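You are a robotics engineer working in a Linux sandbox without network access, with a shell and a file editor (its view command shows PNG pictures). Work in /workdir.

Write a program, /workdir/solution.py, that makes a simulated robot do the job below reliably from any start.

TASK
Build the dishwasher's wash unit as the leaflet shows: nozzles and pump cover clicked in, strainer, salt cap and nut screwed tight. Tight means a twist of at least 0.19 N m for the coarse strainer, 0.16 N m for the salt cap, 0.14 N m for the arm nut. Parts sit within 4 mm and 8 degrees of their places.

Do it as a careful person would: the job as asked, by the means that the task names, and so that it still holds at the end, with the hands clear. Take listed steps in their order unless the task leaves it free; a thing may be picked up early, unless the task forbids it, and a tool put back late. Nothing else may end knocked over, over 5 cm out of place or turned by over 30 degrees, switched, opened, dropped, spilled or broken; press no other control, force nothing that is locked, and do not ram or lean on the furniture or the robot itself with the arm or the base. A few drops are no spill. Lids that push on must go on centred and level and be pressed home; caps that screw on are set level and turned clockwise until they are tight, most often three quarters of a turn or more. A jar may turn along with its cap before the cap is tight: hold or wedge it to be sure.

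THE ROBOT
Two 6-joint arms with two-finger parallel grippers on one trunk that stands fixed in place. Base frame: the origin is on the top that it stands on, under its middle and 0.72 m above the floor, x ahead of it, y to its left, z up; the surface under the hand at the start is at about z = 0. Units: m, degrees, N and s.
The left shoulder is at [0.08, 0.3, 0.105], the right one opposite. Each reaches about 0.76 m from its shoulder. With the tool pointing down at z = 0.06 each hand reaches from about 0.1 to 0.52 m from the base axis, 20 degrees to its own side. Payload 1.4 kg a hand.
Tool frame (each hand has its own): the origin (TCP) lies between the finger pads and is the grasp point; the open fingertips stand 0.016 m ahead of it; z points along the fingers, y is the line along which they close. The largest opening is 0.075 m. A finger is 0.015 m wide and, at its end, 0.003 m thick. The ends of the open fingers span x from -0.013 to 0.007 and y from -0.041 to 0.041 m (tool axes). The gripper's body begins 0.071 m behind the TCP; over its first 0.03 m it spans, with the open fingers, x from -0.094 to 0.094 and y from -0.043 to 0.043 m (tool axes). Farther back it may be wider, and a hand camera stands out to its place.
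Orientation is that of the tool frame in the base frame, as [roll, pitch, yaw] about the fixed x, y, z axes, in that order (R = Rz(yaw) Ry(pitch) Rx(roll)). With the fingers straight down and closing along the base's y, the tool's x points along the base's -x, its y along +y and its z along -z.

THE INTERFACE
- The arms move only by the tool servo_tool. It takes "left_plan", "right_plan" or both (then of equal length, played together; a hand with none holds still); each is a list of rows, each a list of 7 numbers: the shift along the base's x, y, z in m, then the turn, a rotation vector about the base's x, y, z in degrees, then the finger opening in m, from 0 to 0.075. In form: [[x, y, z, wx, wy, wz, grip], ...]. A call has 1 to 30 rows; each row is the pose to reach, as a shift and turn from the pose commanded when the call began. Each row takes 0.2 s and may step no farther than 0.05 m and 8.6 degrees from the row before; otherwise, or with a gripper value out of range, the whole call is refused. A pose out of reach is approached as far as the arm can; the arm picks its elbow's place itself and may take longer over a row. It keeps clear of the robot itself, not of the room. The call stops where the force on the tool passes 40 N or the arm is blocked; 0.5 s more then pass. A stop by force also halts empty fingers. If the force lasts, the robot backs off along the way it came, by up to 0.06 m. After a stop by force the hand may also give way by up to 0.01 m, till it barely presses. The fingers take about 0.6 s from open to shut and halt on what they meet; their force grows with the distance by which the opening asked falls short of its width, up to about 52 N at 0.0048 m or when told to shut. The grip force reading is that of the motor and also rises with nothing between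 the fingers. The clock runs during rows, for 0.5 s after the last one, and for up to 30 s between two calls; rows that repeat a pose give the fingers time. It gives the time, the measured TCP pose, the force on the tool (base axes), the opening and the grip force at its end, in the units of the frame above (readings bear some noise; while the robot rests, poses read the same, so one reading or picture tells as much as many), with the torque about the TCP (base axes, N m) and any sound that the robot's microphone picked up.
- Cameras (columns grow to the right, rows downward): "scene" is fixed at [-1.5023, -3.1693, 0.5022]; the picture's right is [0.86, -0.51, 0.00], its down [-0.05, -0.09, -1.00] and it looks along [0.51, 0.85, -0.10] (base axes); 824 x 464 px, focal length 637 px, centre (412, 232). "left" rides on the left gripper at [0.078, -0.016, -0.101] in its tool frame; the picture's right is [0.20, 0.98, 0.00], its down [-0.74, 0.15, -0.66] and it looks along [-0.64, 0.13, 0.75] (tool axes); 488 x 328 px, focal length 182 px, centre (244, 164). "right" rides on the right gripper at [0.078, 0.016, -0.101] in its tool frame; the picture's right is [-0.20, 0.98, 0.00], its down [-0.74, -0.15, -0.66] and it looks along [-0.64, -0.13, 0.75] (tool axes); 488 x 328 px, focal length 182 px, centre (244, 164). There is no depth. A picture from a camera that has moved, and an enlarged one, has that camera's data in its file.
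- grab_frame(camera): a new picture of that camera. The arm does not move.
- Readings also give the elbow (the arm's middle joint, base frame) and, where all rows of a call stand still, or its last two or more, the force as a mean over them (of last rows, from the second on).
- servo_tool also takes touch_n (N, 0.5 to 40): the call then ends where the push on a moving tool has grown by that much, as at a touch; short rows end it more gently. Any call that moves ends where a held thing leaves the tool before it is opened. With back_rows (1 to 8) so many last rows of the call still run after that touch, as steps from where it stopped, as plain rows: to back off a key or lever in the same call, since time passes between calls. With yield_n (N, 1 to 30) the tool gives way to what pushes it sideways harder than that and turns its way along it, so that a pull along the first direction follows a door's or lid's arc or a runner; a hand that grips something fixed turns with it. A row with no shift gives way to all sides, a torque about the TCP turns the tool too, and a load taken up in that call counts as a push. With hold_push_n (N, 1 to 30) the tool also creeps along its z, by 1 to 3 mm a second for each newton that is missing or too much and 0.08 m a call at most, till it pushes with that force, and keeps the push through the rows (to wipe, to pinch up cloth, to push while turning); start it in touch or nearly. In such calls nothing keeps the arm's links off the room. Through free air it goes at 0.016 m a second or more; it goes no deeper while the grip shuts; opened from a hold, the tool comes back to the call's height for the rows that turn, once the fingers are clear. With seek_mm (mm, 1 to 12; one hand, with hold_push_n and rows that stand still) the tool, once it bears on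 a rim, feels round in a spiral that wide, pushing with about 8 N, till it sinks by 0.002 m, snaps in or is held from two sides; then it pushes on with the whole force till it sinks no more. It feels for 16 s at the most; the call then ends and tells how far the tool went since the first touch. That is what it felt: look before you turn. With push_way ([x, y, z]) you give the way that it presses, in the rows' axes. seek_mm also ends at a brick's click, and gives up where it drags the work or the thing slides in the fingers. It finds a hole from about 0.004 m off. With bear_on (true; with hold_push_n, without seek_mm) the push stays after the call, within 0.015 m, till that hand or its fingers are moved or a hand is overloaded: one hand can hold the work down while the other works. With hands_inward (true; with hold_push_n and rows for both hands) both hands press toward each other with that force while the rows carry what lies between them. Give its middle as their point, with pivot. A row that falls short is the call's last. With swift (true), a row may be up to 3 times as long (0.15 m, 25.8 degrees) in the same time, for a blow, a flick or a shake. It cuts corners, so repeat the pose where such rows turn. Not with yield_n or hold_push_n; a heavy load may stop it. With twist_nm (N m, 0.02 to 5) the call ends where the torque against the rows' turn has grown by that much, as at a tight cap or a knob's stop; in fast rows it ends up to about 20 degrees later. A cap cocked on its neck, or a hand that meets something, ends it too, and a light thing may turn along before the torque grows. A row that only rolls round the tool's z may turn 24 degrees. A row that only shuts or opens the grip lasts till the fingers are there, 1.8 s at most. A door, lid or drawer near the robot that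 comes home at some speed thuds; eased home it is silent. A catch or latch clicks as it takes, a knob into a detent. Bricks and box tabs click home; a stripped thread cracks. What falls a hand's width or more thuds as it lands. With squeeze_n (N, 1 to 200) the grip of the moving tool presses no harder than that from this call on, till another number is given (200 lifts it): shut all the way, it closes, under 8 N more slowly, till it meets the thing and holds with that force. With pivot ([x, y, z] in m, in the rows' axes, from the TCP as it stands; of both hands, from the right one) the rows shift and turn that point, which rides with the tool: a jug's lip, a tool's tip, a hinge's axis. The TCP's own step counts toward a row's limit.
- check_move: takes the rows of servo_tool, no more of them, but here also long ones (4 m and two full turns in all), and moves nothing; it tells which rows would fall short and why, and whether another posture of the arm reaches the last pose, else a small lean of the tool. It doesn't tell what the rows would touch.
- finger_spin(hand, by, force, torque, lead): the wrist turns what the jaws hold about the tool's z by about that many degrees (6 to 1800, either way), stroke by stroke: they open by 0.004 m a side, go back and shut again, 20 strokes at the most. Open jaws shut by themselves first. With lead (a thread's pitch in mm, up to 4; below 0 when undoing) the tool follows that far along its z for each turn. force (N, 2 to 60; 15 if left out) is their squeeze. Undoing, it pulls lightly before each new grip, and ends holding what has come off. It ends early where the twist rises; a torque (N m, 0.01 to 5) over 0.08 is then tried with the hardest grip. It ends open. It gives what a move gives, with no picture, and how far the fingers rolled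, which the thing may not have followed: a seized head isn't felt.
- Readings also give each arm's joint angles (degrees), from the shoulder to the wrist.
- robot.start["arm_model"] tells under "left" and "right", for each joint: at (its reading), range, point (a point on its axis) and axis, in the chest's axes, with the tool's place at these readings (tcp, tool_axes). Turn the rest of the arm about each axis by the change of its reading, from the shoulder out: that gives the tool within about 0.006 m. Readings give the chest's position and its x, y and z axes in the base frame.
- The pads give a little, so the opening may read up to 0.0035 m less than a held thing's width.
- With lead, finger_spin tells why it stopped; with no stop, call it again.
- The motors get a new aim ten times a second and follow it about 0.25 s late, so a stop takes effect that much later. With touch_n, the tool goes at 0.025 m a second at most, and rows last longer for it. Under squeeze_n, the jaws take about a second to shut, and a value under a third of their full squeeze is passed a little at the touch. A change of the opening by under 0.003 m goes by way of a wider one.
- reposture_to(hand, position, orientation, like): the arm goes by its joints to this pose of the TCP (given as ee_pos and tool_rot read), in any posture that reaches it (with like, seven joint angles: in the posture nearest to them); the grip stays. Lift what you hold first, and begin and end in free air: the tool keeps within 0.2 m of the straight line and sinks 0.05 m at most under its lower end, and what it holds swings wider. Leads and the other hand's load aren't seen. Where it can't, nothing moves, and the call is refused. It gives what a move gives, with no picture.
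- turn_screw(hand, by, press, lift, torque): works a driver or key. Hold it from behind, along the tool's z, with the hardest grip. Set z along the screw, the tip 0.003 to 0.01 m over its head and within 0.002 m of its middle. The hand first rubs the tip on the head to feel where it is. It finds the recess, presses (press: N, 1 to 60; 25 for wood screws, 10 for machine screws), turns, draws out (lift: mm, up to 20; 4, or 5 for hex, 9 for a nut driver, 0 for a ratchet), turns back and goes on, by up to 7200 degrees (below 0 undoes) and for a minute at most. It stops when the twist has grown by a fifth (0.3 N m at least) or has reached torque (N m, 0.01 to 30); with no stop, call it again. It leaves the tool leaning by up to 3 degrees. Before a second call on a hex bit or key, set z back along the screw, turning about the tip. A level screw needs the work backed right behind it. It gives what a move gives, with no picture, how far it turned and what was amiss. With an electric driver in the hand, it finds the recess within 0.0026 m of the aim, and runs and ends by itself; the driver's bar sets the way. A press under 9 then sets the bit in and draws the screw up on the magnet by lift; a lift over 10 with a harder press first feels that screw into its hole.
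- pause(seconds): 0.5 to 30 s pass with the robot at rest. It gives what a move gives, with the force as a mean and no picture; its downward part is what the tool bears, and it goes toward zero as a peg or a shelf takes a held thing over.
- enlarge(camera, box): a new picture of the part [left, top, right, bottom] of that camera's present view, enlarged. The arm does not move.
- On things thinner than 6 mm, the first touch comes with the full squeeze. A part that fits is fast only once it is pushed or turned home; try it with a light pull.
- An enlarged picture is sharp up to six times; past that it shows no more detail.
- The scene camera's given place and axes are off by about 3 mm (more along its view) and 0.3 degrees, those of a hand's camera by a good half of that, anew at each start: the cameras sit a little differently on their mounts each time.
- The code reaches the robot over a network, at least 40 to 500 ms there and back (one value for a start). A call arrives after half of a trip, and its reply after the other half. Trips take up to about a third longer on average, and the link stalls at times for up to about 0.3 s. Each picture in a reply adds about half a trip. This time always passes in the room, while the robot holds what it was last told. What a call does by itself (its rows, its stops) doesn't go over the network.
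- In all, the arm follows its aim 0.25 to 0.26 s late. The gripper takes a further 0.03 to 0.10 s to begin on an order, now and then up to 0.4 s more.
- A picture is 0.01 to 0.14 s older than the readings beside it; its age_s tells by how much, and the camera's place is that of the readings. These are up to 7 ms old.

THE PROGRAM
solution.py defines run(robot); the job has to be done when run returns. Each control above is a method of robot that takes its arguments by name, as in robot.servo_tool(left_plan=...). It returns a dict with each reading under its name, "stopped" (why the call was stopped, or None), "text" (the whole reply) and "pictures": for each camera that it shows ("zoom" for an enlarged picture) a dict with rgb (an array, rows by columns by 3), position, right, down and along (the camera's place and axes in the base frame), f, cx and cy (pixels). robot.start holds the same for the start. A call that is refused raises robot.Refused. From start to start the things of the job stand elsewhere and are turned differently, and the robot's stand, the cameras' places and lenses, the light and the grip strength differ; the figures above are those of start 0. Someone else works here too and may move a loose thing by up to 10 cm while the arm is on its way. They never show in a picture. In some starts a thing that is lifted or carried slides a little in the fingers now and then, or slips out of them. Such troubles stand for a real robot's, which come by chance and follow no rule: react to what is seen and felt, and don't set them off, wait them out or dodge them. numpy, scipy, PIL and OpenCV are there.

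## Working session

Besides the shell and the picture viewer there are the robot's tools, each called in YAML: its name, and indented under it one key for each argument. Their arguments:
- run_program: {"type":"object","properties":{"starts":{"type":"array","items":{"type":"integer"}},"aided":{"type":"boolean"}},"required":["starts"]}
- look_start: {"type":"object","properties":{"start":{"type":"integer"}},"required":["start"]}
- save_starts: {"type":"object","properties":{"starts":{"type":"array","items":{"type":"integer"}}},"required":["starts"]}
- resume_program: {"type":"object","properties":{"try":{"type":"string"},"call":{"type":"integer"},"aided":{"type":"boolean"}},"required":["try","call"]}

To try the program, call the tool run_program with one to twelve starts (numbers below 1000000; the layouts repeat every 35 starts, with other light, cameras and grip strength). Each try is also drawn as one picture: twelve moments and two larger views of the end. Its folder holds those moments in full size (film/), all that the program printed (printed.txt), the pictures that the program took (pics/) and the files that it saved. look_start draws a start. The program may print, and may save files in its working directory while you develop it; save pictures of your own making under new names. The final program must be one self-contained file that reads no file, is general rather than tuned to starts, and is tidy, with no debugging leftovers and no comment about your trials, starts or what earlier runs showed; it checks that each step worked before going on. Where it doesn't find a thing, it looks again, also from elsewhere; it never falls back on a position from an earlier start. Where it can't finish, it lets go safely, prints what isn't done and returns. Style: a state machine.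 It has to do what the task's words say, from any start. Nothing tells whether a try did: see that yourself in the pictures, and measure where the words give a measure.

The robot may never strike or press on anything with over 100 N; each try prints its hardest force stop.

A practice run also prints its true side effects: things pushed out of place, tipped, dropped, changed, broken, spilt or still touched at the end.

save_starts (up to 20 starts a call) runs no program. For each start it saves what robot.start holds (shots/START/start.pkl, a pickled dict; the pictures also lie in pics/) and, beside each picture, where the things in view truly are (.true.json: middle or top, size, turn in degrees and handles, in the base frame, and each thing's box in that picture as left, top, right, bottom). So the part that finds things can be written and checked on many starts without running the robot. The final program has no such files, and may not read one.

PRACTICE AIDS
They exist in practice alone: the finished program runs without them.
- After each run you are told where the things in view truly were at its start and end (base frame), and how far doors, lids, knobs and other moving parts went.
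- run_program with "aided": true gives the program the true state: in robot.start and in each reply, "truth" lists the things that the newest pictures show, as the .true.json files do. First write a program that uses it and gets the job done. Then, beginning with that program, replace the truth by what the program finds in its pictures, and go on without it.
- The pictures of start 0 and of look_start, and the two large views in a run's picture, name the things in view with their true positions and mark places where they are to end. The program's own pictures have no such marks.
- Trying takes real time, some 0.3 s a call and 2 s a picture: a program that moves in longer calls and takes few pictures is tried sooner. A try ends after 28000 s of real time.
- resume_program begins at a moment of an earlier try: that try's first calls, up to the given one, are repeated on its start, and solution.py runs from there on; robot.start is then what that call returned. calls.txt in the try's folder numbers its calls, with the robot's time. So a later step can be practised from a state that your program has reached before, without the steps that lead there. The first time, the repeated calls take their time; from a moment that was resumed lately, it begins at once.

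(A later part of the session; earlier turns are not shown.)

```bash
cd /workdir; cat src/c_shapes.py src/d_vision.py
```

```text
# ---------------------------------------------------------------- shapes and their edges

class Lathe:
    """A turned shape; its profile runs anticlockwise round the material in the (radius, z) plane."""

    def __init__(self, profile, at=(0, 0), count=40, smooth=()):
        self.profile, self.at = np.array(profile, float), np.array([*at, 0.])
        a = np.arange(count) * 2 * np.pi / count
        ring = np.c_[np.cos(a), np.sin(a), 0 * a]
        rings = [r * ring + z * UP for i, (r, z) in enumerate(self.profile) if r > 0 and i not in smooth]
        self.points, self.tangents = np.vstack(rings), np.tile(np.cross(UP, ring), (len(rings), 1))
        self.faces = [(*p, *q) for p, q in zip(self.profile, self.profile[1:])]

    def edges(self, eye):
        e = eye - self.at
        points, tangents = [self.points], [self.tangents]
        for r0, z0, r1, z1 in self.faces:
            if z1 - z0 < 2.5:
                continue
            slope = (r1 - r0) / (z1 - z0)
            half = np.arccos(np.clip((r0 + slope * (e[2] - z0)) / max(norm(e[:2]), 1e-6), -1, 1))
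            n = int(np.clip((z1 - z0) / 2, 3, 25))
            t = (np.arange(n)[:, None] + .5) / n
            for b in np.arctan2(e[1], e[0]) + np.array([half, -half]):
                out = np.array([np.cos(b), np.sin(b), 0])
                points.append((r0 + t * (r1 - r0) + .02) * out + (z0 + t * (z1 - z0)) * UP)
                tangents.append(np.tile(unit(slope * out + UP), (n, 1)))
        return np.vstack(points) + self.at, np.vstack(tangents)

    def hides(self, points, eye):
        Q, D, far = points - self.at, unit(eye - points), norm(eye - points)
        hit = np.zeros(len(points), bool)
        with np.errstate(all='ignore'):
            for r0, z0, r1, z1 in self.faces:
                if z0 == z1:
                    t = (z0 - Q[:, 2]) / D[:, 2]
                    r = norm(Q[:, :2] + t[:, None] * D[:, :2])
                    hit |= (t > .2) & (t < far) & ((r - r0) * (r - r1) < 0)
                    continue
                slope = (r1 - r0) / (z1 - z0)
                r = r0 + slope * (Q[:, 2] - z0)
                a = D[:, 0] ** 2 + D[:, 1] ** 2 - (slope * D[:, 2]) ** 2
                b = Q[:, 0] * D[:, 0] + Q[:, 1] * D[:, 1] - r * slope * D[:, 2]
                root = np.sqrt(b * b - a * (Q[:, 0] ** 2 + Q[:, 1] ** 2 - r * r))
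                for t in (-b - root) / a, (-b + root) / a:
                    z = Q[:, 2] + t * D[:, 2]
                    hit |= (t > .2) & (t < far) & ((z - z0) * (z - z1) < 0)
        return hit

    def outline(self):
        return self.points + self.at


class Slab:
    """A convex outline, anticlockwise, between two heights; holes may be seen into as deep as `skin`."""

    def __init__(self, corners, low, high, levels=None, step=6., skin=0.):
        corners = np.array(corners, float)
        sides = np.roll(corners, -1, 0) - corners
        out = unit(np.c_[sides[:, 1], -sides[:, 0]])
        self.normals = np.vstack([np.c_[out, 0 * out[:, 0]], UP, -UP])
        self.offsets = np.r_[(out * corners).sum(1), high, -low]
        counts = np.maximum(1, norm(sides) // step).astype(int)
        rim = np.vstack([c + np.outer((np.arange(n) + .5) / n, s) for c, s, n in zip(corners, sides, counts)])
        levels = levels or (low, high)
        self.points = np.vstack([np.c_[rim, np.full(len(rim), z)] for z in levels])
        self.tangents = np.tile(np.c_[np.repeat(unit(sides), counts, 0), np.zeros(len(rim))], (len(levels), 1))
        self.corners = np.array([(*c, z) for c in corners for z in (low, high)])
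        self.solid_below = high - skin

    def edges(self, eye):
        return self.points, self.tangents

    def hides(self, points, eye):
        rate, room = (eye - points) @ self.normals.T, self.offsets - .01 - points @ self.normals.T
        with np.errstate(all='ignore'):
            t = room / rate
        crossed = np.where(rate < 0, t, 0).max(1).clip(0) < np.where(rate >= 0, t, 1).min(1).clip(None, 1)
        return crossed & ((points[:, 2] < self.solid_below) | (points[:, 2] > self.offsets[-2]))

    def outline(self):
        return self.corners


def box(a, b, x=0, y=0):
    return [(x + a, y + b), (x - a, y + b), (x - a, y - b), (x + a, y - b)]


def rounded(a, b, r):
    return [np.array(c) + r * np.array([np.cos(t), np.sin(t)])
            for k, c in enumerate(box(a - r, b - r)) for t in np.pi / 2 * (k + np.linspace(0, 1, 5))]


def tube(outer, inner, height, chamfer):
    return [Lathe([(inner, 0), (outer, 0), (outer, height), (inner + chamfer, height), (inner, height - chamfer),
                   (inner, 0)], smooth=(5,))]


def bore(x, y, radius, top, depth, count):
    return Lathe([(radius + 1, top), (radius, top - 1), (radius, top - depth)], (x, y), count, smooth=(0, 2))


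def nozzle(dot):
    return [Lathe([(0, 0), (3.2, 0), (3.8, .8), (3.8, 7.4), (7.5, 7.4), (7.5, 18.6), (5, 22), (dot, 22), (0, 22)],
                  count=30, smooth=(2,))]


def blocks(T, rows):
    """Obstacles that stand on the table, each from (x, y, half length, half width, rounding, low, high)."""
    rows = np.array(rows, float)
    xy = place(T, rows[:, :3] * [1, 1, 0])[:, :2]
    return np.c_[xy, np.full(len(rows), bearing(T[:, 0])), rows[:, 2:5], rows[:, 5:] + T[2, 3]]


# ---------------------------------------------------------------- the kit

DECK = 22.4
FILTER, PUMP, VALVE, SALT, SPINDLE = (-82, -40), (-75, 48), (75, 48), (82, -40), (0, 0)
PLATE = [Slab(rounded(134.7, 87.7, 25), 0, 20, levels=[20]),
         Slab(rounded(130.8, 84.2, 22.7), 20, DECK, levels=[DECK]),
         Lathe([(31.6, DECK), (31.6, 33), (29.6, 33), (28.4, 31.8), (28.4, DECK)], FILTER, 56, smooth=(2,)),
         Lathe([(23.8, DECK), (23.8, 32.6), (20.5, 32.6), (20.5, DECK)], PUMP, 44),
         Lathe([(2.45, DECK), (2.45, 36), (0, 37)], PUMP, 8, smooth=(1,)),
         Lathe([(12, DECK), (12, 35.1), (5.5, 35.1), (4.3, 33.9), (4.3, DECK)], VALVE, 24, smooth=(2,)),
         Lathe([(22, DECK), (22, 35.6), (17, 35.6), (17, DECK)], SALT, 40),
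         Lathe([(7.9, DECK), (7.9, 121.3), (6.2, 123), (0, 123)], count=16)]
PLATE_BLOCKS = [(0, 0, 110, 63, 25, 0, DECK), (*FILTER, 0, 0, 31.6, 0, 33), (*PUMP, 0, 0, 23.8, 0, 35),
                (*VALVE, 0, 0, 12, 0, 35), (*SALT, 0, 0, 22, 0, 35.6), (*SPINDLE, 0, 0, 8, 0, 123)]
NOZZLE_BOARD_BLOCKS = [(0, 0, 95, 125, 0, 0, 8), (0, 20, 75, 12, 0, 0, 16), (0, -65, 80, 42, 0, 0, 20)]
SUMP_BOARD_BLOCKS = [(0, 0, 105, 125, 0, 0, 8), (72, -88, 16, 16, 0, 0, 24)]
ARM_OUTLINE = [(180, 8), (172, 14.3), (30, 24), (-30, 24), (-172, 14.3), (-180, 8)]
ARM_OUTLINE += [(-x, -y) for x, y in ARM_OUTLINE]
SPRAY_HOLES, DRIVE_HOLES = (48, -48, 86, -86, 124, -124), (162, -162)


@dataclass(eq=False)
class Kind:
    name: str
    height: float
    radius: float
    width: float        # between the pads
    grip_at: float      # height of the grasp on the axis
    depth: float        # of the grasp from the fingertips
    shapes: list
    seat: tuple         # on the plate; None for the wash arm's holes
    mouth: float        # height of its foot when it meets its seat
    home: float         # height of its foot when it is home
    fastening: str = ''
    torque: float = 0.  # least twist that counts as tight, N m
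    two_ended: bool = False

    @property
    def middle(self):
        return UP * self.height / 2


SLEEVE = Kind('mesh sleeve', 39.8, 27.5, 55, 30, 10,
              [Lathe([(24.1, 0), (27.4, 0), (27.4, 5.8), (27.5, 33.4), (27.5, 39.8), (25.1, 39.8), (24.1, 38.8),
                      (24.1, 0)], count=60, smooth=(7,))], FILTER, 33, DECK, two_ended=True)
IMPELLER = Kind('pump impeller', 27, 16.6, 13, 22, 7,
                [Lathe([(0, 0), (16.5, 0), (16.5, 3), (0, 3)]),
                 Lathe([(6.5, 11), (6.5, 25.8), (5.4, 27), (0, 27)], smooth=(0,))], PUMP, 37, DECK)
CHECK_VALVE = Kind('check valve', 29, 12, 11.8, 25, 6,
                   [Lathe([(0, 0), (3, 0), (3.85, 1), (3.85, 12), (11.9, 12), (11.9, 15.1), (5.9, 15.1), (5.9, 28.3),
                           (5.2, 29), (0, 29)], smooth=(2, 8))], VALVE, 35.1, 23.1)
SALT_CAP = Kind('salt cap', 21, 26, 52, 13, 8, [Lathe([(0, 0), (25.85, 0), (26, 19), (24, 21), (0, 21)], count=60)],
                SALT, 35.6, 25.5, 'screw', .16)
STRAINER = Kind('coarse strainer', 58.6, 29, 58, 41, 6,
                [Lathe([(0, 0), (22.3, 0), (23.6, 1.5), (23.6, 39), (29, 39), (29, 43), (0, 43)], count=60,
                       smooth=(2,)), Slab(box(24.3, 5.6), 43, 58.6, step=2.5)], FILTER, 62.2, 24.2, 'screw', .19)
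COVER = Kind('pump cover', 34, 27, 54, 22, 10, [Lathe([(0, 0), (27, 0), (27, 31), (24.5, 34), (0, 34)], count=60)],
             PUMP, 32.6, DECK, 'click')
PILLAR = Kind('arm pillar', 62, 13.8, 27.5, 48, 10, tube(13.8, 8.3, 62, 1), SPINDLE, 123, DECK, two_ended=True)
RING = Kind('bearing ring', 7.9, 16.6, 33, 4.5, 5, tube(16.6, 8.3, 7.9, 1), SPINDLE, 123, 84.4, two_ended=True)
WASH_ARM = Kind('wash arm', 14, 24, 48, 7, 7,
                [Slab(ARM_OUTLINE, 0, 14, skin=1.5), bore(0, 0, 8.3, 14, 14, 32)]
                + [bore(x, 0, 4.1, 14, 14, 16) for x in SPRAY_HOLES + DRIVE_HOLES], SPINDLE, 123, 92.3)
WASHER = Kind('thrust washer', 3.6, 15.5, 31, 1.8, 4, tube(15.5, 8.3, 3.6, .7), SPINDLE, 123, 106.3, two_ended=True)
NUT = Kind('arm nut', 21.5, 16.7, 33.4, 10, 7,
           [Lathe([(0, 0), (16.7, 0), (16.7, 14.1), (15.5, 17.8), (7.2, 21.3), (0, 21.5)], smooth=(4,))],
           SPINDLE, 123, 109.9, 'screw', .14)
SPRAY = Kind('spray nozzle', 22, 7.5, 15, 16.5, 5, nozzle(1.6), None, 106.3, 98.9, 'click')
DRIVE = Kind('drive nozzle', 22, 7.5, 15, 16.5, 5, nozzle(2.7), None, 106.3, 98.9, 'click')
KINDS = (SLEEVE, IMPELLER, CHECK_VALVE, SALT_CAP, STRAINER, COVER, PILLAR, RING, WASH_ARM, WASHER, NUT, SPRAY, DRIVE)


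@dataclass(eq=False)
class Part:
    kind: Kind
    pose: np.ndarray
    seated: bool = False

    @property
    def middle(self):
        return place(self.pose, self.kind.middle)

    def blocks(self):
        kind, T = self.kind, self.pose
        if kind is WASH_ARM:
            return blocks(T, [(0, 0, 60, 24, 0, 0, 14), (0, 0, 165, 3, 15, 0, 14)])
        axis = T[:3, 2]
        sine = norm(axis[:2])
        rise = abs(axis[2]) * kind.height / 2 + sine * kind.radius
        length = max(0, sine * kind.height / 2 - (1 - abs(axis[2])) * kind.radius / 2)
        return blocks(pose(self.middle, rot(2, bearing(axis))), [(0, 0, length, 0, kind.radius, -rise, rise)])


# ---------------------------------------------------------------- fitting shapes to pictures

FRAME, FOCAL = np.array([488, 328]), 182.


def hand_pieces(opening):
    """Convex pieces of the hand that its own camera sees."""
    knee = [(9.5, 0, -15), (9.5, 6.5, -15), (-30, 0, -15), (-30, 6.5, -15)]
    finger = [np.array([(7.5, 0, 16), (7.5, 2.2, 16), (-2.5, 0, 16), (-2.5, 2.2, 16)] + knee),
              np.array(knee + [(11, 24, -55), (11, 24, -71), (10, 4.5, -71), (-62, 3, -71), (-62, 24, -71)])]
    body = np.array([(x, y, z) for x in (-60, 9) for y in (-50, 50) for z in (-64, -95)])
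    return [(piece + [0, opening / 2, 0]) * [1, side, 1] for side in (1, -1) for piece in finger] + [body]


class Picture:
    """A hand camera's picture, with the pixels that neither the hand nor other known things cover."""

    def __init__(self, data, hand, opening, calibration):
        self.rgb, self.f, self.centre = data['rgb'], data['f'], np.array([data['cx'], data['cy']]) - .5
        self.hand, self.calibration = hand, calibration
        axes = Rotation.from_matrix(np.c_[data['right'], data['down'], data['along']]).as_matrix()
        self.q = solve(pose(1e3 * np.array(data['position']) - BASE[hand], axes) @ inv(MOUNT[hand]))
        self.smooth = cv2.GaussianBlur(self.rgb.astype(np.float32), (0, 0), .6)
        self.free, self.fields = np.ones(self.rgb.shape[:2], bool), {}
        self.relocate()
        self.cover([place(self.tool, piece) for piece in hand_pieces(opening)], 1 + 2.5 * self.f / FOCAL)

    def relocate(self):
        self.tool = self.calibration.tool(self.hand, self.q)
        self.pose = self.tool @ self.calibration.mount(self.hand)

    def project(self, Q):
        return self.centre + self.f * Q[..., :2] / np.maximum(Q[..., 2:], 1)

    def pixel(self, points):
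        return self.project(place(inv(self.pose), points))

    def ray(self, pixels):
        flat = (np.asarray(pixels, float) - self.centre) / self.f
        return unit(np.concatenate([flat, np.ones_like(flat[..., :1])], -1)) @ self.pose[:3, :3].T

    def at_height(self, pixels, z):
        ray = self.ray(pixels)
        return self.pose[:3, 3] + ray * (z - self.pose[2, 3]) / np.minimum(ray[..., 2:], -1e-3)

    def silhouette(self, pieces):
        mask = np.zeros(self.free.shape, np.uint8)
        for points in pieces:
            Q = place(inv(self.pose), points)
            if Q[:, 2].max() > 10:
                corners = np.round(self.project(Q).clip(-2e4, 2e4) * 16).astype(np.int32)
                cv2.fillConvexPoly(mask, cv2.convexHull(corners), 1, 8, 4)
        return mask

    def cover(self, pieces, margin=3):
        self.free = self.free & (cv2.distanceTransform(1 - self.silhouette(pieces), cv2.DIST_L2, 3) > margin)
        self.fields = {}

    def shows(self, Q, border=3):
        u = self.project(Q)
        shown = (Q[:, 2] > 20) & (u > border).all(1) & (u < np.array(self.free.shape[::-1]) - border - 1).all(1)
        shown[shown] = self.free[u[shown, 1].astype(int), u[shown, 0].astype(int)]
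        return shown

    def field(self, blur):
        """Edge directions as doubled angles, blurred."""
        if not self.fields:
            gx, gy = cv2.Sobel(self.smooth, -1, 1, 0) / 8, cv2.Sobel(self.smooth, -1, 0, 1) / 8
            xx, xy, yy = (gx * gx).sum(2), (gx * gy).sum(2), (gy * gy).sum(2)
            self.fields[0] = np.dstack([xx - yy, 2 * xy]) * (self.free / (xx + yy + 60))[..., None].astype(np.float32)
        if blur not in self.fields:
            self.fields[blur] = cv2.GaussianBlur(self.fields[0], (0, 0), blur)
        return self.fields[blur]

    def edges(self, shapes, T):
        """A thing's edge points in view: in its frame, in the camera's, and their normals in the picture."""
        view = inv(self.pose) @ T
        eye = inv(view)[:3, 3]
        points, tangents = (np.vstack(a) for a in zip(*(shape.edges(eye) for shape in shapes)))
        shown = self.shows(place(view, points))
        for shape in shapes:
            shown[shown] = ~shape.hides(points[shown], eye)
        Q, t = place(view, points[shown]), tangents[shown] @ view[:3, :3].T
        along = unit(t[:, :2] * Q[:, 2:] - Q[:, :2] * t[:, 2:])
        return points[shown], Q, np.c_[-along[:, 1], along[:, 0]]

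    def match(self, Q, normals, reach):
        """Offset to the likeliest edge along each normal, and the trust in it."""
        steps = np.arange(-reach - 2, reach + 3)
        line = self.project(Q)[:, None] + steps[:, None] * normals[:, None]
        across = (normals[:, ::-1] * [1, -1])[:, None]
        colours = sum(cv2.remap(self.smooth, (line + k * across).astype(np.float32), None, cv2.INTER_CUBIC,
                                borderMode=cv2.BORDER_REPLICATE) for k in (-1, 0, 1)) / 3
        slope = norm(colours[:, 2:] - colours[:, :-2]) / 2
        mid, steps = slope[:, 1:-1], steps[2:-2]
        peaks = (mid >= slope[:, :-2]) & (mid >= slope[:, 2:])
        score = peaks * mid / (mid + 4) * np.exp(-(steps / reach) ** 2)
        i, j = np.arange(len(Q)), score.argmax(1)
        a, b, c = slope[i, j], slope[i, j + 1], slope[i, j + 2]
        offsets = (steps[j] + .5 * (a - c) / np.minimum(a - 2 * b + c, -1e-6)).clip(-reach, reach)
        return offsets, np.where(score[i, j] > 0, b * b / (b * b + 25), 0)


def pieces(shapes, T):
    return [place(T, shape.outline()) for shape in shapes]


def spread(sigmas, centre=(0, 0, 0)):
    """Covariance of a twist, from its spreads about a centre."""
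    A = np.eye(6)
    A[:3, 3:] = np.cross(centre, np.eye(3)).T * RAD
    return A @ np.diag(np.square(sigmas)) @ A.T


def search(picture, shapes, T, covariance, draws=900):
    """Coarse pose: draws poses round T and narrows in on those whose edges lie on the picture's."""
    points, Q, normals = picture.edges(shapes, T)
    if len(points) < 12:
        return T
    rng, view = np.random.default_rng(0), inv(picture.pose) @ T
    keep = rng.permutation(len(points))[:200]
    points, (nx, ny) = points[keep], normals[keep].T
    doubled = np.c_[nx * nx - ny * ny, 2 * nx * ny]
    root = np.linalg.cholesky(covariance + 1e-9 * np.eye(6))
    z = rng.normal(size=(3 * draws, 6))
    scatter = picture.project(place(view @ twist(z[:50] @ root.T), points)).std(0).mean()
    for blur in np.geomspace(np.clip(scatter / 4, 1.5, 8), 1.2, 5).round(1):
        u = picture.project(place(view @ twist(z @ root.T), points)).astype(np.float32)
        score = (cv2.remap(picture.field(blur), u, None, cv2.INTER_LINEAR) * doubled).sum(2).mean(1)
        best = z[np.argsort(.003 * (z * z).sum(1) - score)[:40]]
        z = best[rng.integers(0, 40, draws)]
        z = z + .6 * rng.multivariate_normal(np.zeros(6), np.cov(best.T) + 1e-4 * np.eye(6), draws)
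        z[0] = best[0]
    return T @ twist(best[0] @ root.T)


def fit(pictures, shapes, guess, covariance, coarse=True, reaches=(5, 4, 3, 2, 2)):
    """The pose that lays a thing's edges on the pictures', and the share of its edges that are found."""
    T = search(pictures[0], shapes, guess, covariance) if coarse else guess
    stiffness = np.linalg.inv(covariance + 1e-8 * np.eye(6))
    for reach in reaches:
        rows = []
        for picture in pictures:
            points, Q, normals = picture.edges(shapes, T)
            if len(points):
                g = np.c_[normals, -(normals * Q[:, :2]).sum(1) / Q[:, 2]] * picture.f / Q[:, 2:]
                g = g @ picture.pose[:3, :3].T @ T[:3, :3]
                rows.append((np.c_[g, np.cross(points, g) * RAD], *picture.match(Q, normals, reach)))
        if sum(len(row[1]) for row in rows) < 12:
            return T, 0.
        J, offsets, trust = (np.concatenate(a) for a in zip(*rows))
        moved, step = twist_of(inv(guess) @ T), np.zeros(6)
        for _ in range(4):
            w = trust / (1 + ((offsets - J @ step) / (.3 * reach)) ** 2)
            step = np.linalg.solve(J.T @ (J * w[:, None]) + stiffness, J.T @ (w * offsets) - stiffness @ moved)
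        T = T @ twist(step)
    for picture in pictures: picture.__dict__.setdefault('drawn', []).append(picture.project(picture.edges(shapes, T)[1]))  #dbg
    return T, (trust * (abs(offsets - J @ step) < 1)).mean()
```

```bash
cd /workdir; cat src/e_plan.py src/f_hand.py
```

```text
# ---------------------------------------------------------------- room to move, and the choice of grasps

FULL_OPENING = 75.
TIP, FINGER_WAY = np.array([2.5, 0, 16]), np.array([-.37, 0, -.93])
HEADINGS = np.arange(0, 360, 7.5)
LEANS = np.r_[-180:-35:7.5, -35:50:5., 52.5:180:7.5]
ROBOT_BLOCKS = [(0, 0, 0, 0, 56, 0, 85), (-15, 0, 0, 0, 30, 0, 700)]
ROBOT_BLOCKS += [row for x, y, _ in BASE.values() for row in ((x, y, 45, 106, 0, 0, 22), (x, y, 0, 0, 58, 0, 140))]
UNFIT = 1e3


def hand_balls(hand, opening):
    """The hand as balls in the tool's frame: x, y, z, radius and the clearance wanted."""
    balls = []
    for z in 16, 11, 4, -5, -15, -25, -35, -45, -53:
        back = np.interp(z, [-51, -45, -33, 16], [-94, -72, -52, -2.5])
        thickness = np.interp(z, [-55, -15, 16], [24, 6.5, 2.5])
        wanted = np.interp(z, [-45, -10, 16], [12, 6, 3.5])
        balls += [(x, side * (opening / 2 + y), z, 0, wanted) for side in (1, -1)
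                  for x in np.linspace(back, 7.5, int((7.5 - back) / 13) + 2) for y in (0, thickness)]
    balls += [(x, y, -75, 11, 12) for x in np.linspace(-88, -1, 7) for y in np.linspace(-39, 39, 6)]
    balls += [(-44, 0, z, 32, 14) for z in (-105, -135, -165)]
    y = MOUNT[hand][1, 3]
    balls += [(85, y, -109, 19, 14)] + [(x, y * x / 85, -117, 10, 14) for x in np.linspace(-10, 65, 6)]
    return np.array(balls)


def load_balls(kind, held):
    """A held part as balls in the tool's frame."""
    if kind is WASH_ARM:
        points, radius = [(x, y, 7) for x in np.linspace(-173, 173, 25) for y in (-11, 11)], 7
    else:
        radius = min(kind.radius, kind.height / 2, 8)
        ring = rot(2, np.arange(0, 360, 36.)) @ [kind.radius - radius, 0, 0]
        points = np.vstack([ring + UP * z for z in (radius, kind.height - radius)])
    return np.c_[place(held, points), np.tile([radius, 10], (len(points), 1))]


def distances(points, rows):
    """From points (..., 3) to obstacles; the obstacles make the last axis."""
    points, rows = points[..., None].astype(np.float32), rows.astype(np.float32).T
    x, y, c, s = points[..., 0, :] - rows[0], points[..., 1, :] - rows[1], np.cos(rows[2] * RAD), np.sin(rows[2] * RAD)
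    u, v = abs(c * x + s * y) - rows[3], abs(c * y - s * x) - rows[4]
    side = np.hypot(u.clip(0), v.clip(0)) + np.maximum(u, v).clip(None, 0) - rows[5]
    height = np.maximum(points[..., 2, :] - rows[7], np.where(rows[6] > 30, rows[6], -99) - points[..., 2, :])
    return np.hypot(side.clip(0), height.clip(0)) + np.maximum(side, height).clip(None, 0)


def from_segment(points, a, b):
    way = (b - a)[..., None, :]
    off = points - a[..., None, :]
    return norm(off - ((off * way).sum(-1) / (way * way).sum(-1)).clip(0, 1)[..., None] * way)


def tightness(clear, wanted):
    """Cost of a clearance: nothing beyond twice what is wanted, steep past the touch."""
    share = clear / wanted
    return .1 * (2 - share).clip(0) + wanted * (1 - share).clip(0) ** 2 + 4 * (-clear).clip(0)


class Room:
    """The obstacles as now known. Past the patch of table that the kit covers, nothing is known."""

    def __init__(self, calibration, obstacles, patch):
        self.calibration, self.obstacles = calibration, obstacles
        self.fence = ConvexHull(patch).equations

    def outside(self, points):
        return (points[..., :2] @ self.fence[:, :2].T + self.fence[:, 2]).max(-1)

    def cost(self, hand, poses, balls, limit=UNFIT):
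        """How bad each tool pose is, by joint limits, clearances and reaching into the unknown."""
        shape, poses = poses.shape[:-2], poses.reshape(-1, 4, 4)
        q = self.calibration.joints(hand, poses)
        free = slack(q)
        costs = np.where(free > 1, 3 * (1 - free / 12).clip(0) ** 2 + .3 * (1 - free / 40).clip(0), UNFIT)
        fit = np.flatnonzero(costs < limit)
        for k in np.array_split(fit, len(fit) // 100 + 1) if len(fit) else ():
            costs[k] += self.crowding(hand, poses[k], q[k], balls)
        return costs.clip(None, UNFIT).reshape(shape)

    def crowding(self, hand, poses, q, balls):
        joints, link, _ = chain(q + self.calibration.joint_error(hand, q))
        joints = place(self.calibration.stand(hand), joints)
        shoulder, elbow, wrist, roll = np.moveaxis(joints, 1, 0)
        points = place(poses, balls[:, :3])
        cost = tightness(from_segment(points, shoulder, elbow) - balls[:, 3] - 36, 12).max(1)
        arm = np.stack([wrist, roll, roll + 72 * link[:, :, 2], (elbow + 3 * wrist) / 4], 1)
        points = np.concatenate([points, arm], 1)
        radii, wanted = np.r_[balls[:, 3], [36] * 4], np.r_[balls[:, 4], [20] * 4]
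        cost += tightness(points[..., 2] - radii, wanted).max(1)
        reach = norm(points[..., :2] - poses[:, None, :2, 3]).max() + 30
        near = self.obstacles[distances(poses[:, :3, 3] * [1, 1, 0] + UP * 100, self.obstacles).min(0) < reach + 100]
        low = points[..., 2].min(0) - radii < near[:, 7, None] + 2 * wanted
        for row, k in zip(near, low):
            if k.any():
                cost += tightness(distances(points[:, k], row[None])[..., 0] - radii[k], wanted[k]).max(1)
        height = points[..., 2] - radii
        beyond = self.outside(points) + radii - np.interp(height, [0, 125, 170, 300], [25, 30, 80, 130])
        return cost + (beyond.max(1).clip(0) / 25) ** 2


def grasp(kind, lean, heading):
    """The tool's pose in a part's frame."""
    R = rot(2, heading) @ rot(1, -np.asarray(lean)) @ DOWN
    return pose(UP * kind.grip_at - R @ (TIP + kind.depth * FINGER_WAY), R)


def levelled(T):
    """The same pose, turned about its own axis until its y is level."""
    return T @ pose(R=rot(2, bearing(T[2, :2]))) if norm(T[2, :2]) > .02 else T


# ---------------------------------------------------------------- the hands

class Trouble(Exception):
    """A step did not go as meant."""


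class Link:
    """The robot and its newest readings."""

    def __init__(self, robot):
        self.robot, self.readings = robot, robot.start
        self.calls, self.pictures, self.truth = 0, [], {}  #dbg

    def call(self, name, **arguments):
        try:
            reply = getattr(self.robot, name)(**arguments)
        except self.robot.Refused as refusal:
            raise Trouble(f'{name} was refused: {refusal}')
        if 'left_ee_pos' in reply:
            self.readings = reply
        watch(self, name, arguments, reply)  #dbg
        return reply


class Hand:
    def __init__(self, name, link, calibration):
        self.name, self.link, self.calibration = name, link, calibration
        self.jaws = FULL_OPENING
        self.load, self.held = None, None

    def reading(self, what):
        return self.link.readings[f'{self.name}_{what}']

    @property
    def read_pose(self):
        R = Rotation.from_euler('xyz', self.reading('tool_rot'), degrees=True).as_matrix()
        return pose(1e3 * np.array(self.reading('ee_pos')), R)

    @property
    def q(self):
        return solve(pose(-BASE[self.name]) @ self.read_pose)

    @property
    def tool(self):
        return self.calibration.tool(self.name, self.q)

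    @property
    def opening(self):
        return 1e3 * self.reading('opening')

    def balls(self, opening=None):
        if self.load is None:
            return hand_balls(self.name, self.opening if opening is None else opening)
        return np.vstack([hand_balls(self.name, self.load.kind.width), load_balls(self.load.kind, self.held)])

    def as_read(self, poses):
        q = self.calibration.joints(self.name, np.array(poses))
        if np.isnan(q).any():
            raise Trouble('a pose is out of reach')
        return pose(BASE[self.name]) @ chain(q)[2]

    def rows(self, poses, origin):
        shifts, turns = (poses[:, :3, 3] - origin[:3, 3]) / 1e3, turn_of(poses[:, :3, :3] @ origin[:3, :3].T)
        return {self.name + '_plan': np.c_[shifts, turns, np.full(len(poses), self.jaws / 1e3)].tolist()}

    def follow(self, poses, step=46., swing=8.2, hold=0, **options):
        """Runs through tool poses in rows no longer than step and swing."""
        origin = self.read_pose
        path = [origin]
        for T in self.as_read(poses):
            last = path[-1]
            count = max(norm(T[:3, 3] - last[:3, 3]) / step, norm(turn_of(T[:3, :3] @ last[:3, :3].T)) / swing)
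            path += list(between(last, T, max(1, int(np.ceil(count)))))
        path = np.array(path[1:] + path[-1:] * hold)
        while True:
            reply = self.link.call('servo_tool', **self.rows(path[:30], origin), **options)
            if reply['stopped'] or len(path) <= 30:
                return reply
            origin, path = path[29], path[30:]

    def shift(self, way, **options):
        return self.follow([pose(way) @ self.tool], **options)

    def settle(self, T, within=.7, tries=3):
        """Nudges the tool till it stands over T."""
        for _ in range(tries):
            if norm((T - self.tool)[:2, 3]) > within or abs((T - self.tool)[2, 3]) > 2 * within:
                self.follow([T])

    def set_jaws(self, opening, hold=0, **options):
        self.jaws = min(opening, FULL_OPENING)
        return self.follow([self.tool], hold=hold, **options)

    def allowed(self, poses):
        """Whether the robot would let the arm take these poses."""
        reply = self.link.call('check_move', **self.rows(self.as_read(poses), self.read_pose))
        return 'fall short' not in reply['text']

    def snap(self, point=None, size=None):
        """A picture; with a point, an enlarged one that spans `size` round it."""
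        if point is None:
            reply = self.link.call('grab_frame', camera=self.name)
        else:
            Q = place(inv(self.calibration.camera(self.name, self.q)), point)
            depth = max(Q[2], 1)
            span = np.clip(size * FOCAL * norm(Q) / depth ** 2, 55, FRAME[1]) * FRAME / FRAME[1]
            corner = np.clip(FRAME / 2 + FOCAL * Q[:2] / depth - span / 2, 0, FRAME - span)
            reply = self.link.call('enlarge', camera=self.name, box=np.r_[corner, corner + span].astype(int).tolist())
        picture = Picture(next(iter(reply['pictures'].values())), self.name, self.opening, self.calibration)
        picture.call = self.link.calls; self.link.pictures.append(picture)  #dbg
        return picture

    def raised(self, T, z, radius=0):
        """T taken up to a height and out to a radius, leaning outward as far as the reach needs."""
        offset = (T[:3, 3] - BASE[self.name]) * [1, 1, 0]
        way = unit(offset) * max(0, radius - norm(offset)) + UP * max(0, z - T[2, 3])
        leans = np.arange(0, 60, 3.)[:, None] * np.cross(unit(offset), UP)
        poses = pose(T[:3, 3] + way, turn(leans) @ T[:3, :3])
        free = slack(self.calibration.joints(self.name, poses))
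        return poses[np.argmax(free >= 3)] if way.any() and free.max() >= 3 else T

    def sweep(self, A, B):
        """Poses from A to B with all joints turning evenly, about a row apart."""
        qa, qb = self.calibration.joints(self.name, np.array([A, B]))
        if np.isnan(qa + qb).any():
            raise Trouble('a pose is out of reach')
        fine = self.calibration.tool(self.name, np.linspace(qa, qb, 80))
        steps = twist_of(inv(fine[:-1]) @ fine[1:])
        rows = np.r_[0, np.cumsum(np.maximum(norm(steps[:, :3]) / 42, norm(steps[:, 3:]) / 7.6))]
        t = np.interp(np.linspace(0, rows[-1], int(rows[-1]) + 2)[1:], rows, np.linspace(0, 1, 80))
        return self.calibration.tool(self.name, qa + t[:, None] * (qb - qa))

    def route(self, goal, room, opening=None):
        """The best way to a pose: up, across and down again."""
        start, balls = self.tool, self.balls(opening)
        wide, options = balls + [0, 0, 0, 10, 0], []
        heights = [0] + [z for z in range(70, 260, 30) if z > min(start[2, 3], goal[2, 3])]
        close = min(norm((T[:3, 3] - BASE[self.name])[:2]) for T in (start, goal)) < 220
        for z, radius in [(z, radius) for z in heights for radius in (0, 180, 250)[:1 + 2 * close]]:
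            A, B = self.raised(start, z, radius), self.raised(goal, z, radius)
            across = self.sweep(A, B)
            dense = np.concatenate([between(P, Q, 3) for P, Q in zip([A, *across], across)])
            ends = np.concatenate([between(start, A, 8), between(B, goal, 8)])
            away = np.minimum(norm(dense[:, :3, 3] - start[:3, 3]), norm(dense[:, :3, 3] - goal[:3, 3])) > 25
            cost = room.cost(self.name, np.concatenate([ends, dense[~away]]), balls).max()
            cost += room.cost(self.name, dense[away], wide).max(initial=0) + z / 250
            options.append((cost, ([] if A is start else [A]) + list(across) + ([] if B is goal else [goal])))
        return min(options, key=lambda option: option[0])

    def travel(self, goal, room, opening=None):
        cost, path = self.route(goal, room, opening)
        log('travel', self.name, 'cost %.1f' % cost, 'top %.0f' % max(T[2, 3] for T in path))  #dbg
        if opening is not None:
            self.jaws = opening
        reply = self.follow(path, hold=1)
        if reply['stopped']:
            raise Trouble(f"the {self.name} hand was stopped: {reply['stopped']}")
```

```bash
cd /workdir; cat dev/hook.py dev/x0.py dev/x1.py dev/mx.sh dev/v.py
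```

```text
import pickle,time as _time
np.set_printoptions(precision=2,suppress=True,linewidth=220)
_L=[None]
def log(*a):
    l=_L[0];print('%d|%.0f'%(l.calls,l.readings['time_s']) if l else '',*[np.round(x,1) if isinstance(x,np.ndarray) else '%.2f'%x if isinstance(x,(float,np.floating)) else x for x in a])
def watch(link,name,args,r):
    _L[0]=link;link.calls+=1
    for t in r.get('truth') or []: link.truth.setdefault(t['name'],[]);link.truth[t['name']]=[u for u in link.truth[t['name']] if u['call']==link.calls or ('nozzle' in t['name'] and 'board' not in t['name'] and np.linalg.norm(np.subtract(u['centre'],t['centre']))>.01)]+[dict(t,call=link.calls)]
    ex=[l for l in r['text'].split('\n') if 'of its own' not in l and not l.startswith(('left_','right_','chest','time_s','left joints allow','right joints allow','taken','head','stops so far','stopped in'))]
    if (ex or r['stopped']) and name!='check_move': log(' #',name,r['stopped'] or '',' / '.join(ex)[:300])
def save(link):
    out=[]
    for p in link.pictures:
        d={k:v for k,v in p.__dict__.items() if k not in('smooth','fields','calibration','rgb','free') and not k.startswith('_')}
        d['png']=cv2.imencode('.png',p.rgb)[1];d['free']=np.packbits(p.free);d['shape']=p.free.shape;out.append(d)
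    pickle.dump(out,open('pics.pkl','wb'))
def show(h,tag=''):
    r=h.link.readings;n=h.name
    log(tag,h.tool[:3,3],'F',np.array(r.get(n+'_mean force',r[n+'_wrist_force'])),'T',r[n+'_ft_torque'],'o %.1f'%h.opening,r[n+'_finger_force'])
SEAT_XY=lambda k:np.array([*k.seat,0.])
class X:
    def __init__(s,robot):
        s.link=Link(robot);_L[0]=s.link;s.cal=Calibration();s.H={h:Hand(h,s.link,s.cal) for h in HANDS};s.parts=[];s.boards=[]
    def load(s,n):
        K={k.name:k for k in KINDS}
        for name,c,yaw,tilt in LAY[n]:
            c=np.array(c)*1000
            if name in K: s.parts.append(Part(K[name],pose(c-K[name].middle,rot(2,yaw))))
            if 'board' in name and 'hoop' not in name: s.boards.append(blocks(pose(c*[1,1,0],rot(2,yaw)),NOZZLE_BOARD_BLOCKS if 'nozzle' in name else SUMP_BOARD_BLOCKS))
    def dump(s,tag):
        log('STATE',tag,s.link.calls);pickle.dump((s.cal.x,s.cal.P,s.link.calls,[(p.kind.name,p.pose,p.seated) for p in s.parts],s.boards,{h:(H.jaws,H.load and s.parts.index(H.load),H.held) for h,H in s.H.items()},getattr(s,'foot',0)),open('state_%s.pkl'%tag,'wb'))
    def restore(s,path):
        import glob;K={k.name:k for k in KINDS}
        s.cal.x,s.cal.P,s.link.calls,P,s.boards,H,s.foot=pickle.load(open(glob.glob('/workdir/runs/'+path)[0],'rb'));s.parts=[Part(K[n],T,z) for n,T,z in P]
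        for h,(j,l,held) in H.items(): s.H[h].jaws=j;s.H[h].load=None if l is None else s.parts[l];s.H[h].held=held
    def part(s,kind): return [p for p in s.parts if p.kind is kind and not p.seated][0]
    def room(s,h,skip=None):
        O=[blocks(np.eye(4),ROBOT_BLOCKS),blocks(s.cal.plate(),PLATE_BLOCKS),*s.boards]
        patch=[place(pose([*r[:2],0],rot(2,r[2])),[(*c,0) for c in box(r[3]+r[5],r[4]+r[5])])[:,:2] for r in np.vstack(O+[p.blocks() for p in s.parts])]
        O+=[p.blocks() for p in s.parts if p is not skip and p is not h.load]
        return Room(s.cal,np.vstack(O),np.vstack(patch))
    def park(s,h): h.travel(polar(h.name,0,230,200,12),s.room(h))
    def tables(s,h,p,target,leans=LEANS[abs(LEANS)<=45]):
        k=p.kind;room=s.room(h,p);G=grasp(k,leans[:,None],HEADINGS);B=hand_balls(h.name,min(75,k.width+14))
        P=levelled(p.pose)@G if k is not WASH_ARM else p.pose@G
        a=room.cost(h.name,P,B)+room.cost(h.name,pose(UP*30)@P,hand_balls(h.name,75))
        if k in(WASH_ARM,): a=a+UNFIT*(abs(wrap(HEADINGS,180))>1)
        b=room.cost(h.name,pose(target+UP*k.home)@G,B)+room.cost(h.name,pose(target+UP*(k.mouth+12))@G,B)
        return G,P,a,b,leans
    def pick(s,h,p,target,lean=None,squeeze=25):
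        k=p.kind;G,P,a,b,leans=s.tables(h,p,target);tot=a.min(1)+b.min(1)+((leans-8)/30)**2;i=tot.argmin() if lean is None else abs(leans-lean).argmin()
        for j in np.argsort(a[i])[:10]:
            if h.allowed([P[i,j],pose(UP*30)@P[i,j]]): break
        log('plan',k.name,h.name,'lean',leans[i],'head',HEADINGS[j],a[i,j],b[i].min());T=P[i,j];g=inv(p.pose)@T
        h.travel(pose(UP*30)@T,s.room(h),75)
        pic=h.snap(p.middle,max(k.height,2*k.radius)*1.3+14 if k is not WASH_ARM else 200)
        O,q=fit([pic],k.shapes,p.pose,spread((3,3,1.5,1,1,3),k.middle));log('pick fit',q,twist_of(inv(p.pose)@O),s.true(k,p.middle));p.pose=O
        if q<.3:
            for az in(0,50,-40):
                c=s.link.calls;h.travel(polar(h.name,az+(1 if h.name=='right' else -1)*bearing(p.middle-BASE[h.name]),max(170,min(300,norm((p.middle-BASE[h.name])[:2])-40)),175,4),s.room(h));h.snap();t=s.true(k,p.middle)
                if t and t[3]>c: log('moved to',t);p.pose=pose(np.array(t[0])-k.middle,rot(2,t[1]));return s.pick(h,p,target,lean,squeeze)
            raise Trouble('gone')
        T=O@g;h.jaws=min(75,k.width+14);h.follow([pose(UP*12)@T],hold=2);h.follow([T],step=8);h.settle(T,1,1);h.set_jaws(0,squeeze_n=squeeze);show(h,'shut')
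        h.load,h.held=p,inv(h.tool)@O;h.shift(UP*25,step=13)
    def true(s,k,near):
        c=s.link.truth.get(k.name)
        if not c: return None
        t=min(c,key=lambda t:norm(np.array(t['centre'])*1000-near));return (np.array(t['centre'])*1000).round().tolist(),t['yaw'],t['tilt'],t['call']
    def inhand(s,h):
        k=h.load.kind;pic=h.snap(place(h.tool@h.held,k.middle),max(k.height,2*k.radius)*1.3+8 if k is not WASH_ARM else 200);c=UP*k.grip_at
        O,q=fit([pic],k.shapes,pic.tool@h.held,spread((1.5,1.5,1.5,3,3,2),c));H=inv(pic.tool)@O
        log('held',q,'move',place(H,c)-place(h.held,c),turn_of(H[:3,:3]@h.held[:3,:3].T),'at',place(H,c));h.held=H
    def holding(s,h,foot,head):
        """tool poses with the held part upright"""
        R=h.held[:3,:3].T;R=rot(2,head-bearing(-R[:,0]))@R;return pose(foot-R@h.held[:3,3],R)
    def hover(s,h,target,head=None):
        k=h.load.kind;room=s.room(h);B=hand_balls(h.name,min(75,k.width+12))
        if head is None:
            c=room.cost(h.name,s.holding(h,target+UP*k.home,HEADINGS),B)+room.cost(h.name,s.holding(h,target+UP*(k.mouth+12),HEADINGS),B if k is not WASH_ARM else h.balls());head=HEADINGS[c.argmin()];log('head',head,c.min(),'ok',HEADINGS[c<c.min()+2])
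        s.head=head;h.travel(s.holding(h,target+UP*(k.mouth+12),head),room);s.inhand(h)
        pics=[h.snap(target+UP*k.mouth,90),h.snap()];P=s.cal.plate()
        for pic in pics: pic.cover(pieces(k.shapes,pic.tool@h.held)+[x for p in s.parts if p.seated and (k.seat or p.kind is not WASH_ARM) for x in pieces(p.kind.shapes,p.pose)])
        if k.seat:
            c=np.array([*k.seat,k.mouth]);T,q=fit(pics,PLATE,P,spread((2,2,2,.4,.4,.5),c),False,(8,6,4,3,2,2));s.foot=place(T,c)-UP*k.mouth
        else:
            A=[p for p in s.parts if p.kind is WASH_ARM][0];c=place(inv(A.pose),target+UP*k.mouth);T,q=fit(pics,WASH_ARM.shapes,A.pose,spread((2,2,2,.6,.6,1),c));s.foot=place(T,c)-UP*k.mouth
        log('seat',q,s.foot-target)
    def at(s,h,z,dh=0): return s.holding(h,s.foot+UP*z,s.head+dh)
    def where(s,h,tag=''):
        O=h.tool@h.held;show(h,'%s foot %s tilt %s head %.1f'%(tag,(O[:3,3]-s.foot).round(1),(O[:2,2]/RAD).round(1),bearing(-(swing(O[:3,2],UP)@h.tool[:3,0]))))
    def descend(s,h,extra=2,step=4):
        k=h.load.kind;h.follow([s.at(h,k.mouth+5)]);h.settle(s.at(h,k.mouth+2.5));s.where(h,'near')
        h.follow([s.at(h,max(k.mouth-6,k.home))],step=3,hold=1);s.where(h,'in')
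        if (h.tool@h.held)[2,3]-s.foot[2]>k.mouth-2:
            h.follow([h.tool],hold=3,hold_push_n=8,seek_mm=4,push_way=[0,0,-1]);s.where(h,'sought')
        h.follow([s.at(h,k.home-extra)],step=step,hold=2);s.where(h,'down')
    def release(s,h):
        p=h.load;k=p.kind;p.pose=pose(s.foot+UP*k.home,rot(2,bearing((h.tool@h.held)[:,0])));p.seated=True;h.set_jaws(k.width+12,hold=2);h.load=None
        h.follow([h.raised(h.tool,h.tool[2,3]+35)],step=15);h.snap(p.middle,90);log('true',s.true(k,p.middle),'want',p.middle,'plate',s.true(Kind('sump plate',*[0]*9),p.middle))
    def target(s,k): return place(s.cal.plate(),SEAT_XY(k))
    def put(s,hn,k,**kw):
        h=s.H[hn];s.pick(h,s.part(k),s.target(k),**kw);s.inhand(h);s.hover(h,s.target(k));s.descend(h);s.release(h)
    def screw(s,h,stop=.3,until=None,first=True):
        k=h.load.kind;z=lambda:(h.tool@h.held)[2,3]-s.foot[2];room=s.room(h);tot=0;n=h.name
        A=s.head+np.arange(-200,201,5.);c=room.cost(n,s.holding(h,s.foot+UP*k.home,A),hand_balls(n,min(75,k.width+10)))+room.cost(n,s.holding(h,s.foot+UP*k.home,A),hand_balls(n,k.width));ok=c<max(3,c[40]+1);i=j=40
        while i>0 and ok[i-1]: i-=1
        while j<80 and ok[j+1]: j+=1
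        lo,hi=A[i],min(A[j],A[i]+150);head=s.head;log('range',lo,A[j],c[40])
        while tot<900:
            z0=z();a=np.arange(head-6,lo,-6.)
            if len(a):
                r=h.follow([s.holding(h,s.foot+UP*(z0-2-(head-b)/360*4),b) for b in a],hold=2,twist_nm=stop);now=bearing(-(swing((h.tool@h.held)[:3,2],UP)@h.tool[:3,0]));tot+=wrap(head-now);s.where(h,'stroke %.0f'%tot)
                if r['stopped']: s.head=now;return
            z0=z();h.set_jaws(k.width+10,hold=1);h.follow([s.holding(h,s.foot+UP*(z0+.5),b) for b in np.r_[np.arange(lo,hi,8.),hi]]);head=hi;h.settle(s.holding(h,s.foot+UP*z0,head),1,2);h.set_jaws(0);s.where(h,'regrip')
    def more(s,h,steps,d=4):
        z0=(h.tool@h.held)[2,3]-s.foot[2];T=h.tool
        for i in range(steps):
            h.follow([about(s.foot,rot(2,-d))@h.tool],hold=2);s.where(h,'more')
    def press(s,h,steps,d=4):
        T0=h.tool;n=h.name;rec=[];cmd=np.zeros(6)
        for i in range(steps):
            T=T0.copy();T[2,3]=h.tool[2,3]-d;q0=h.q;cmd+=s.cal.joints(n,T)-q0;r=h.follow([T],hold=2);s.where(h,'press');rec.append((cmd.copy(),h.q,r[n+'_mean force'],r[n+'_ft_torque']))
            if 'heard' in r['text'] or r['stopped']: break
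        pickle.dump(rec,open('press%d.pkl'%s.link.calls,'wb'))
        h.follow([pose(UP*(T0[2,3]-h.tool[2,3]))@h.tool@inv(h.tool)@s.cal.tool(n,h.q-cmd+(rec[-1][1]-rec[0][1]))],hold=1);s.where(h,'eased')
def run(robot):
  d=X(robot)
  try:
    d.restore('021_start11/state_ring.pkl');h=d.H['right']
    d.put('right',WASH_ARM,squeeze=200);d.dump('arm')
    k=WASHER;d.pick(h,d.part(k),d.target(k),squeeze=200);d.inhand(h);d.hover(h,d.target(k));d.descend(h,extra=-4);d.release(h);d.dump('washer')
    k=NUT;d.pick(h,d.part(k),d.target(k),squeeze=200,lean=0);d.inhand(h);d.hover(h,d.target(k));d.descend(h,extra=-4)
    if (h.tool@h.held)[2,3]>121: return
    d.screw(h);d.more(h,5);h.follow([about(d.foot,rot(2,10))@h.tool]);d.release(h);d.dump('nut')
    A=[p for p in d.parts if p.kind is WASH_ARM][0];log(d.true(WASH_ARM,A.middle),bearing(A.pose[:,0]));A.pose[:3,:3]=rot(2,d.true(WASH_ARM,A.middle)[1])
    for k,x in((SPRAY,48),(DRIVE,162)):
        t=min([place(A.pose,[x*s,0,0])*[1,1,0] for s in(1,-1)],key=lambda t:norm(t-BASE['right']))
        d.pick(h,d.part(k),t,squeeze=200,lean=10);d.inhand(h);d.hover(h,t);d.descend(h,extra=0);d.press(h,14);d.release(h);d.dump('n%d'%x);log(d.true(WASH_ARM,A.middle))
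  finally: save(d.link)
#!/bin/bash
cd /workdir; cat src/[a-f]_*.py dev/hook.py dev/laytxt.py dev/x0.py dev/$1.py > solution.py; python -c "exec(open('solution.py').read())"
# usage: v.py RUN out cols idx [scale]  (idx over pictures; prefix c for call numbers range a:b)
import sys,glob,pickle,cv2,numpy as np;sys.path.insert(0,'/workdir/dev')
from mos import mosaic
P=pickle.load(open(glob.glob(f'/workdir/runs/{sys.argv[1]}*')[0]+'/pics.pkl','rb'));a=sys.argv[4]
if a[0]=='c': C=set(eval('list(np.r_[%s])'%a[1:]));idx=[i for i,p in enumerate(P) if p['call'] in C]
else: idx=eval('list(np.r_[%s])'%a.replace('N',str(len(P))))
ims=[]
for i in idx:
    im=cv2.imdecode(P[i]['png'],1)
    if 'raw' not in sys.argv:
      for U,col in zip(P[i].get('drawn',[])[::-1][:3],((0,255,0),(255,0,255),(0,255,255))):
        for u in U: cv2.circle(im,(int(u[0]*16),int(u[1]*16)),10,col,-1,cv2.LINE_AA,4)
    ims.append(im)
print(len(P),len(ims));mosaic(ims,int(sys.argv[3]),'/workdir/pics/'+sys.argv[2]+'.png',scale=float(sys.argv[5]) if len(sys.argv)>5 else 1,labels=['%d c%d'%(i,P[i]['call']) for i in idx])
```

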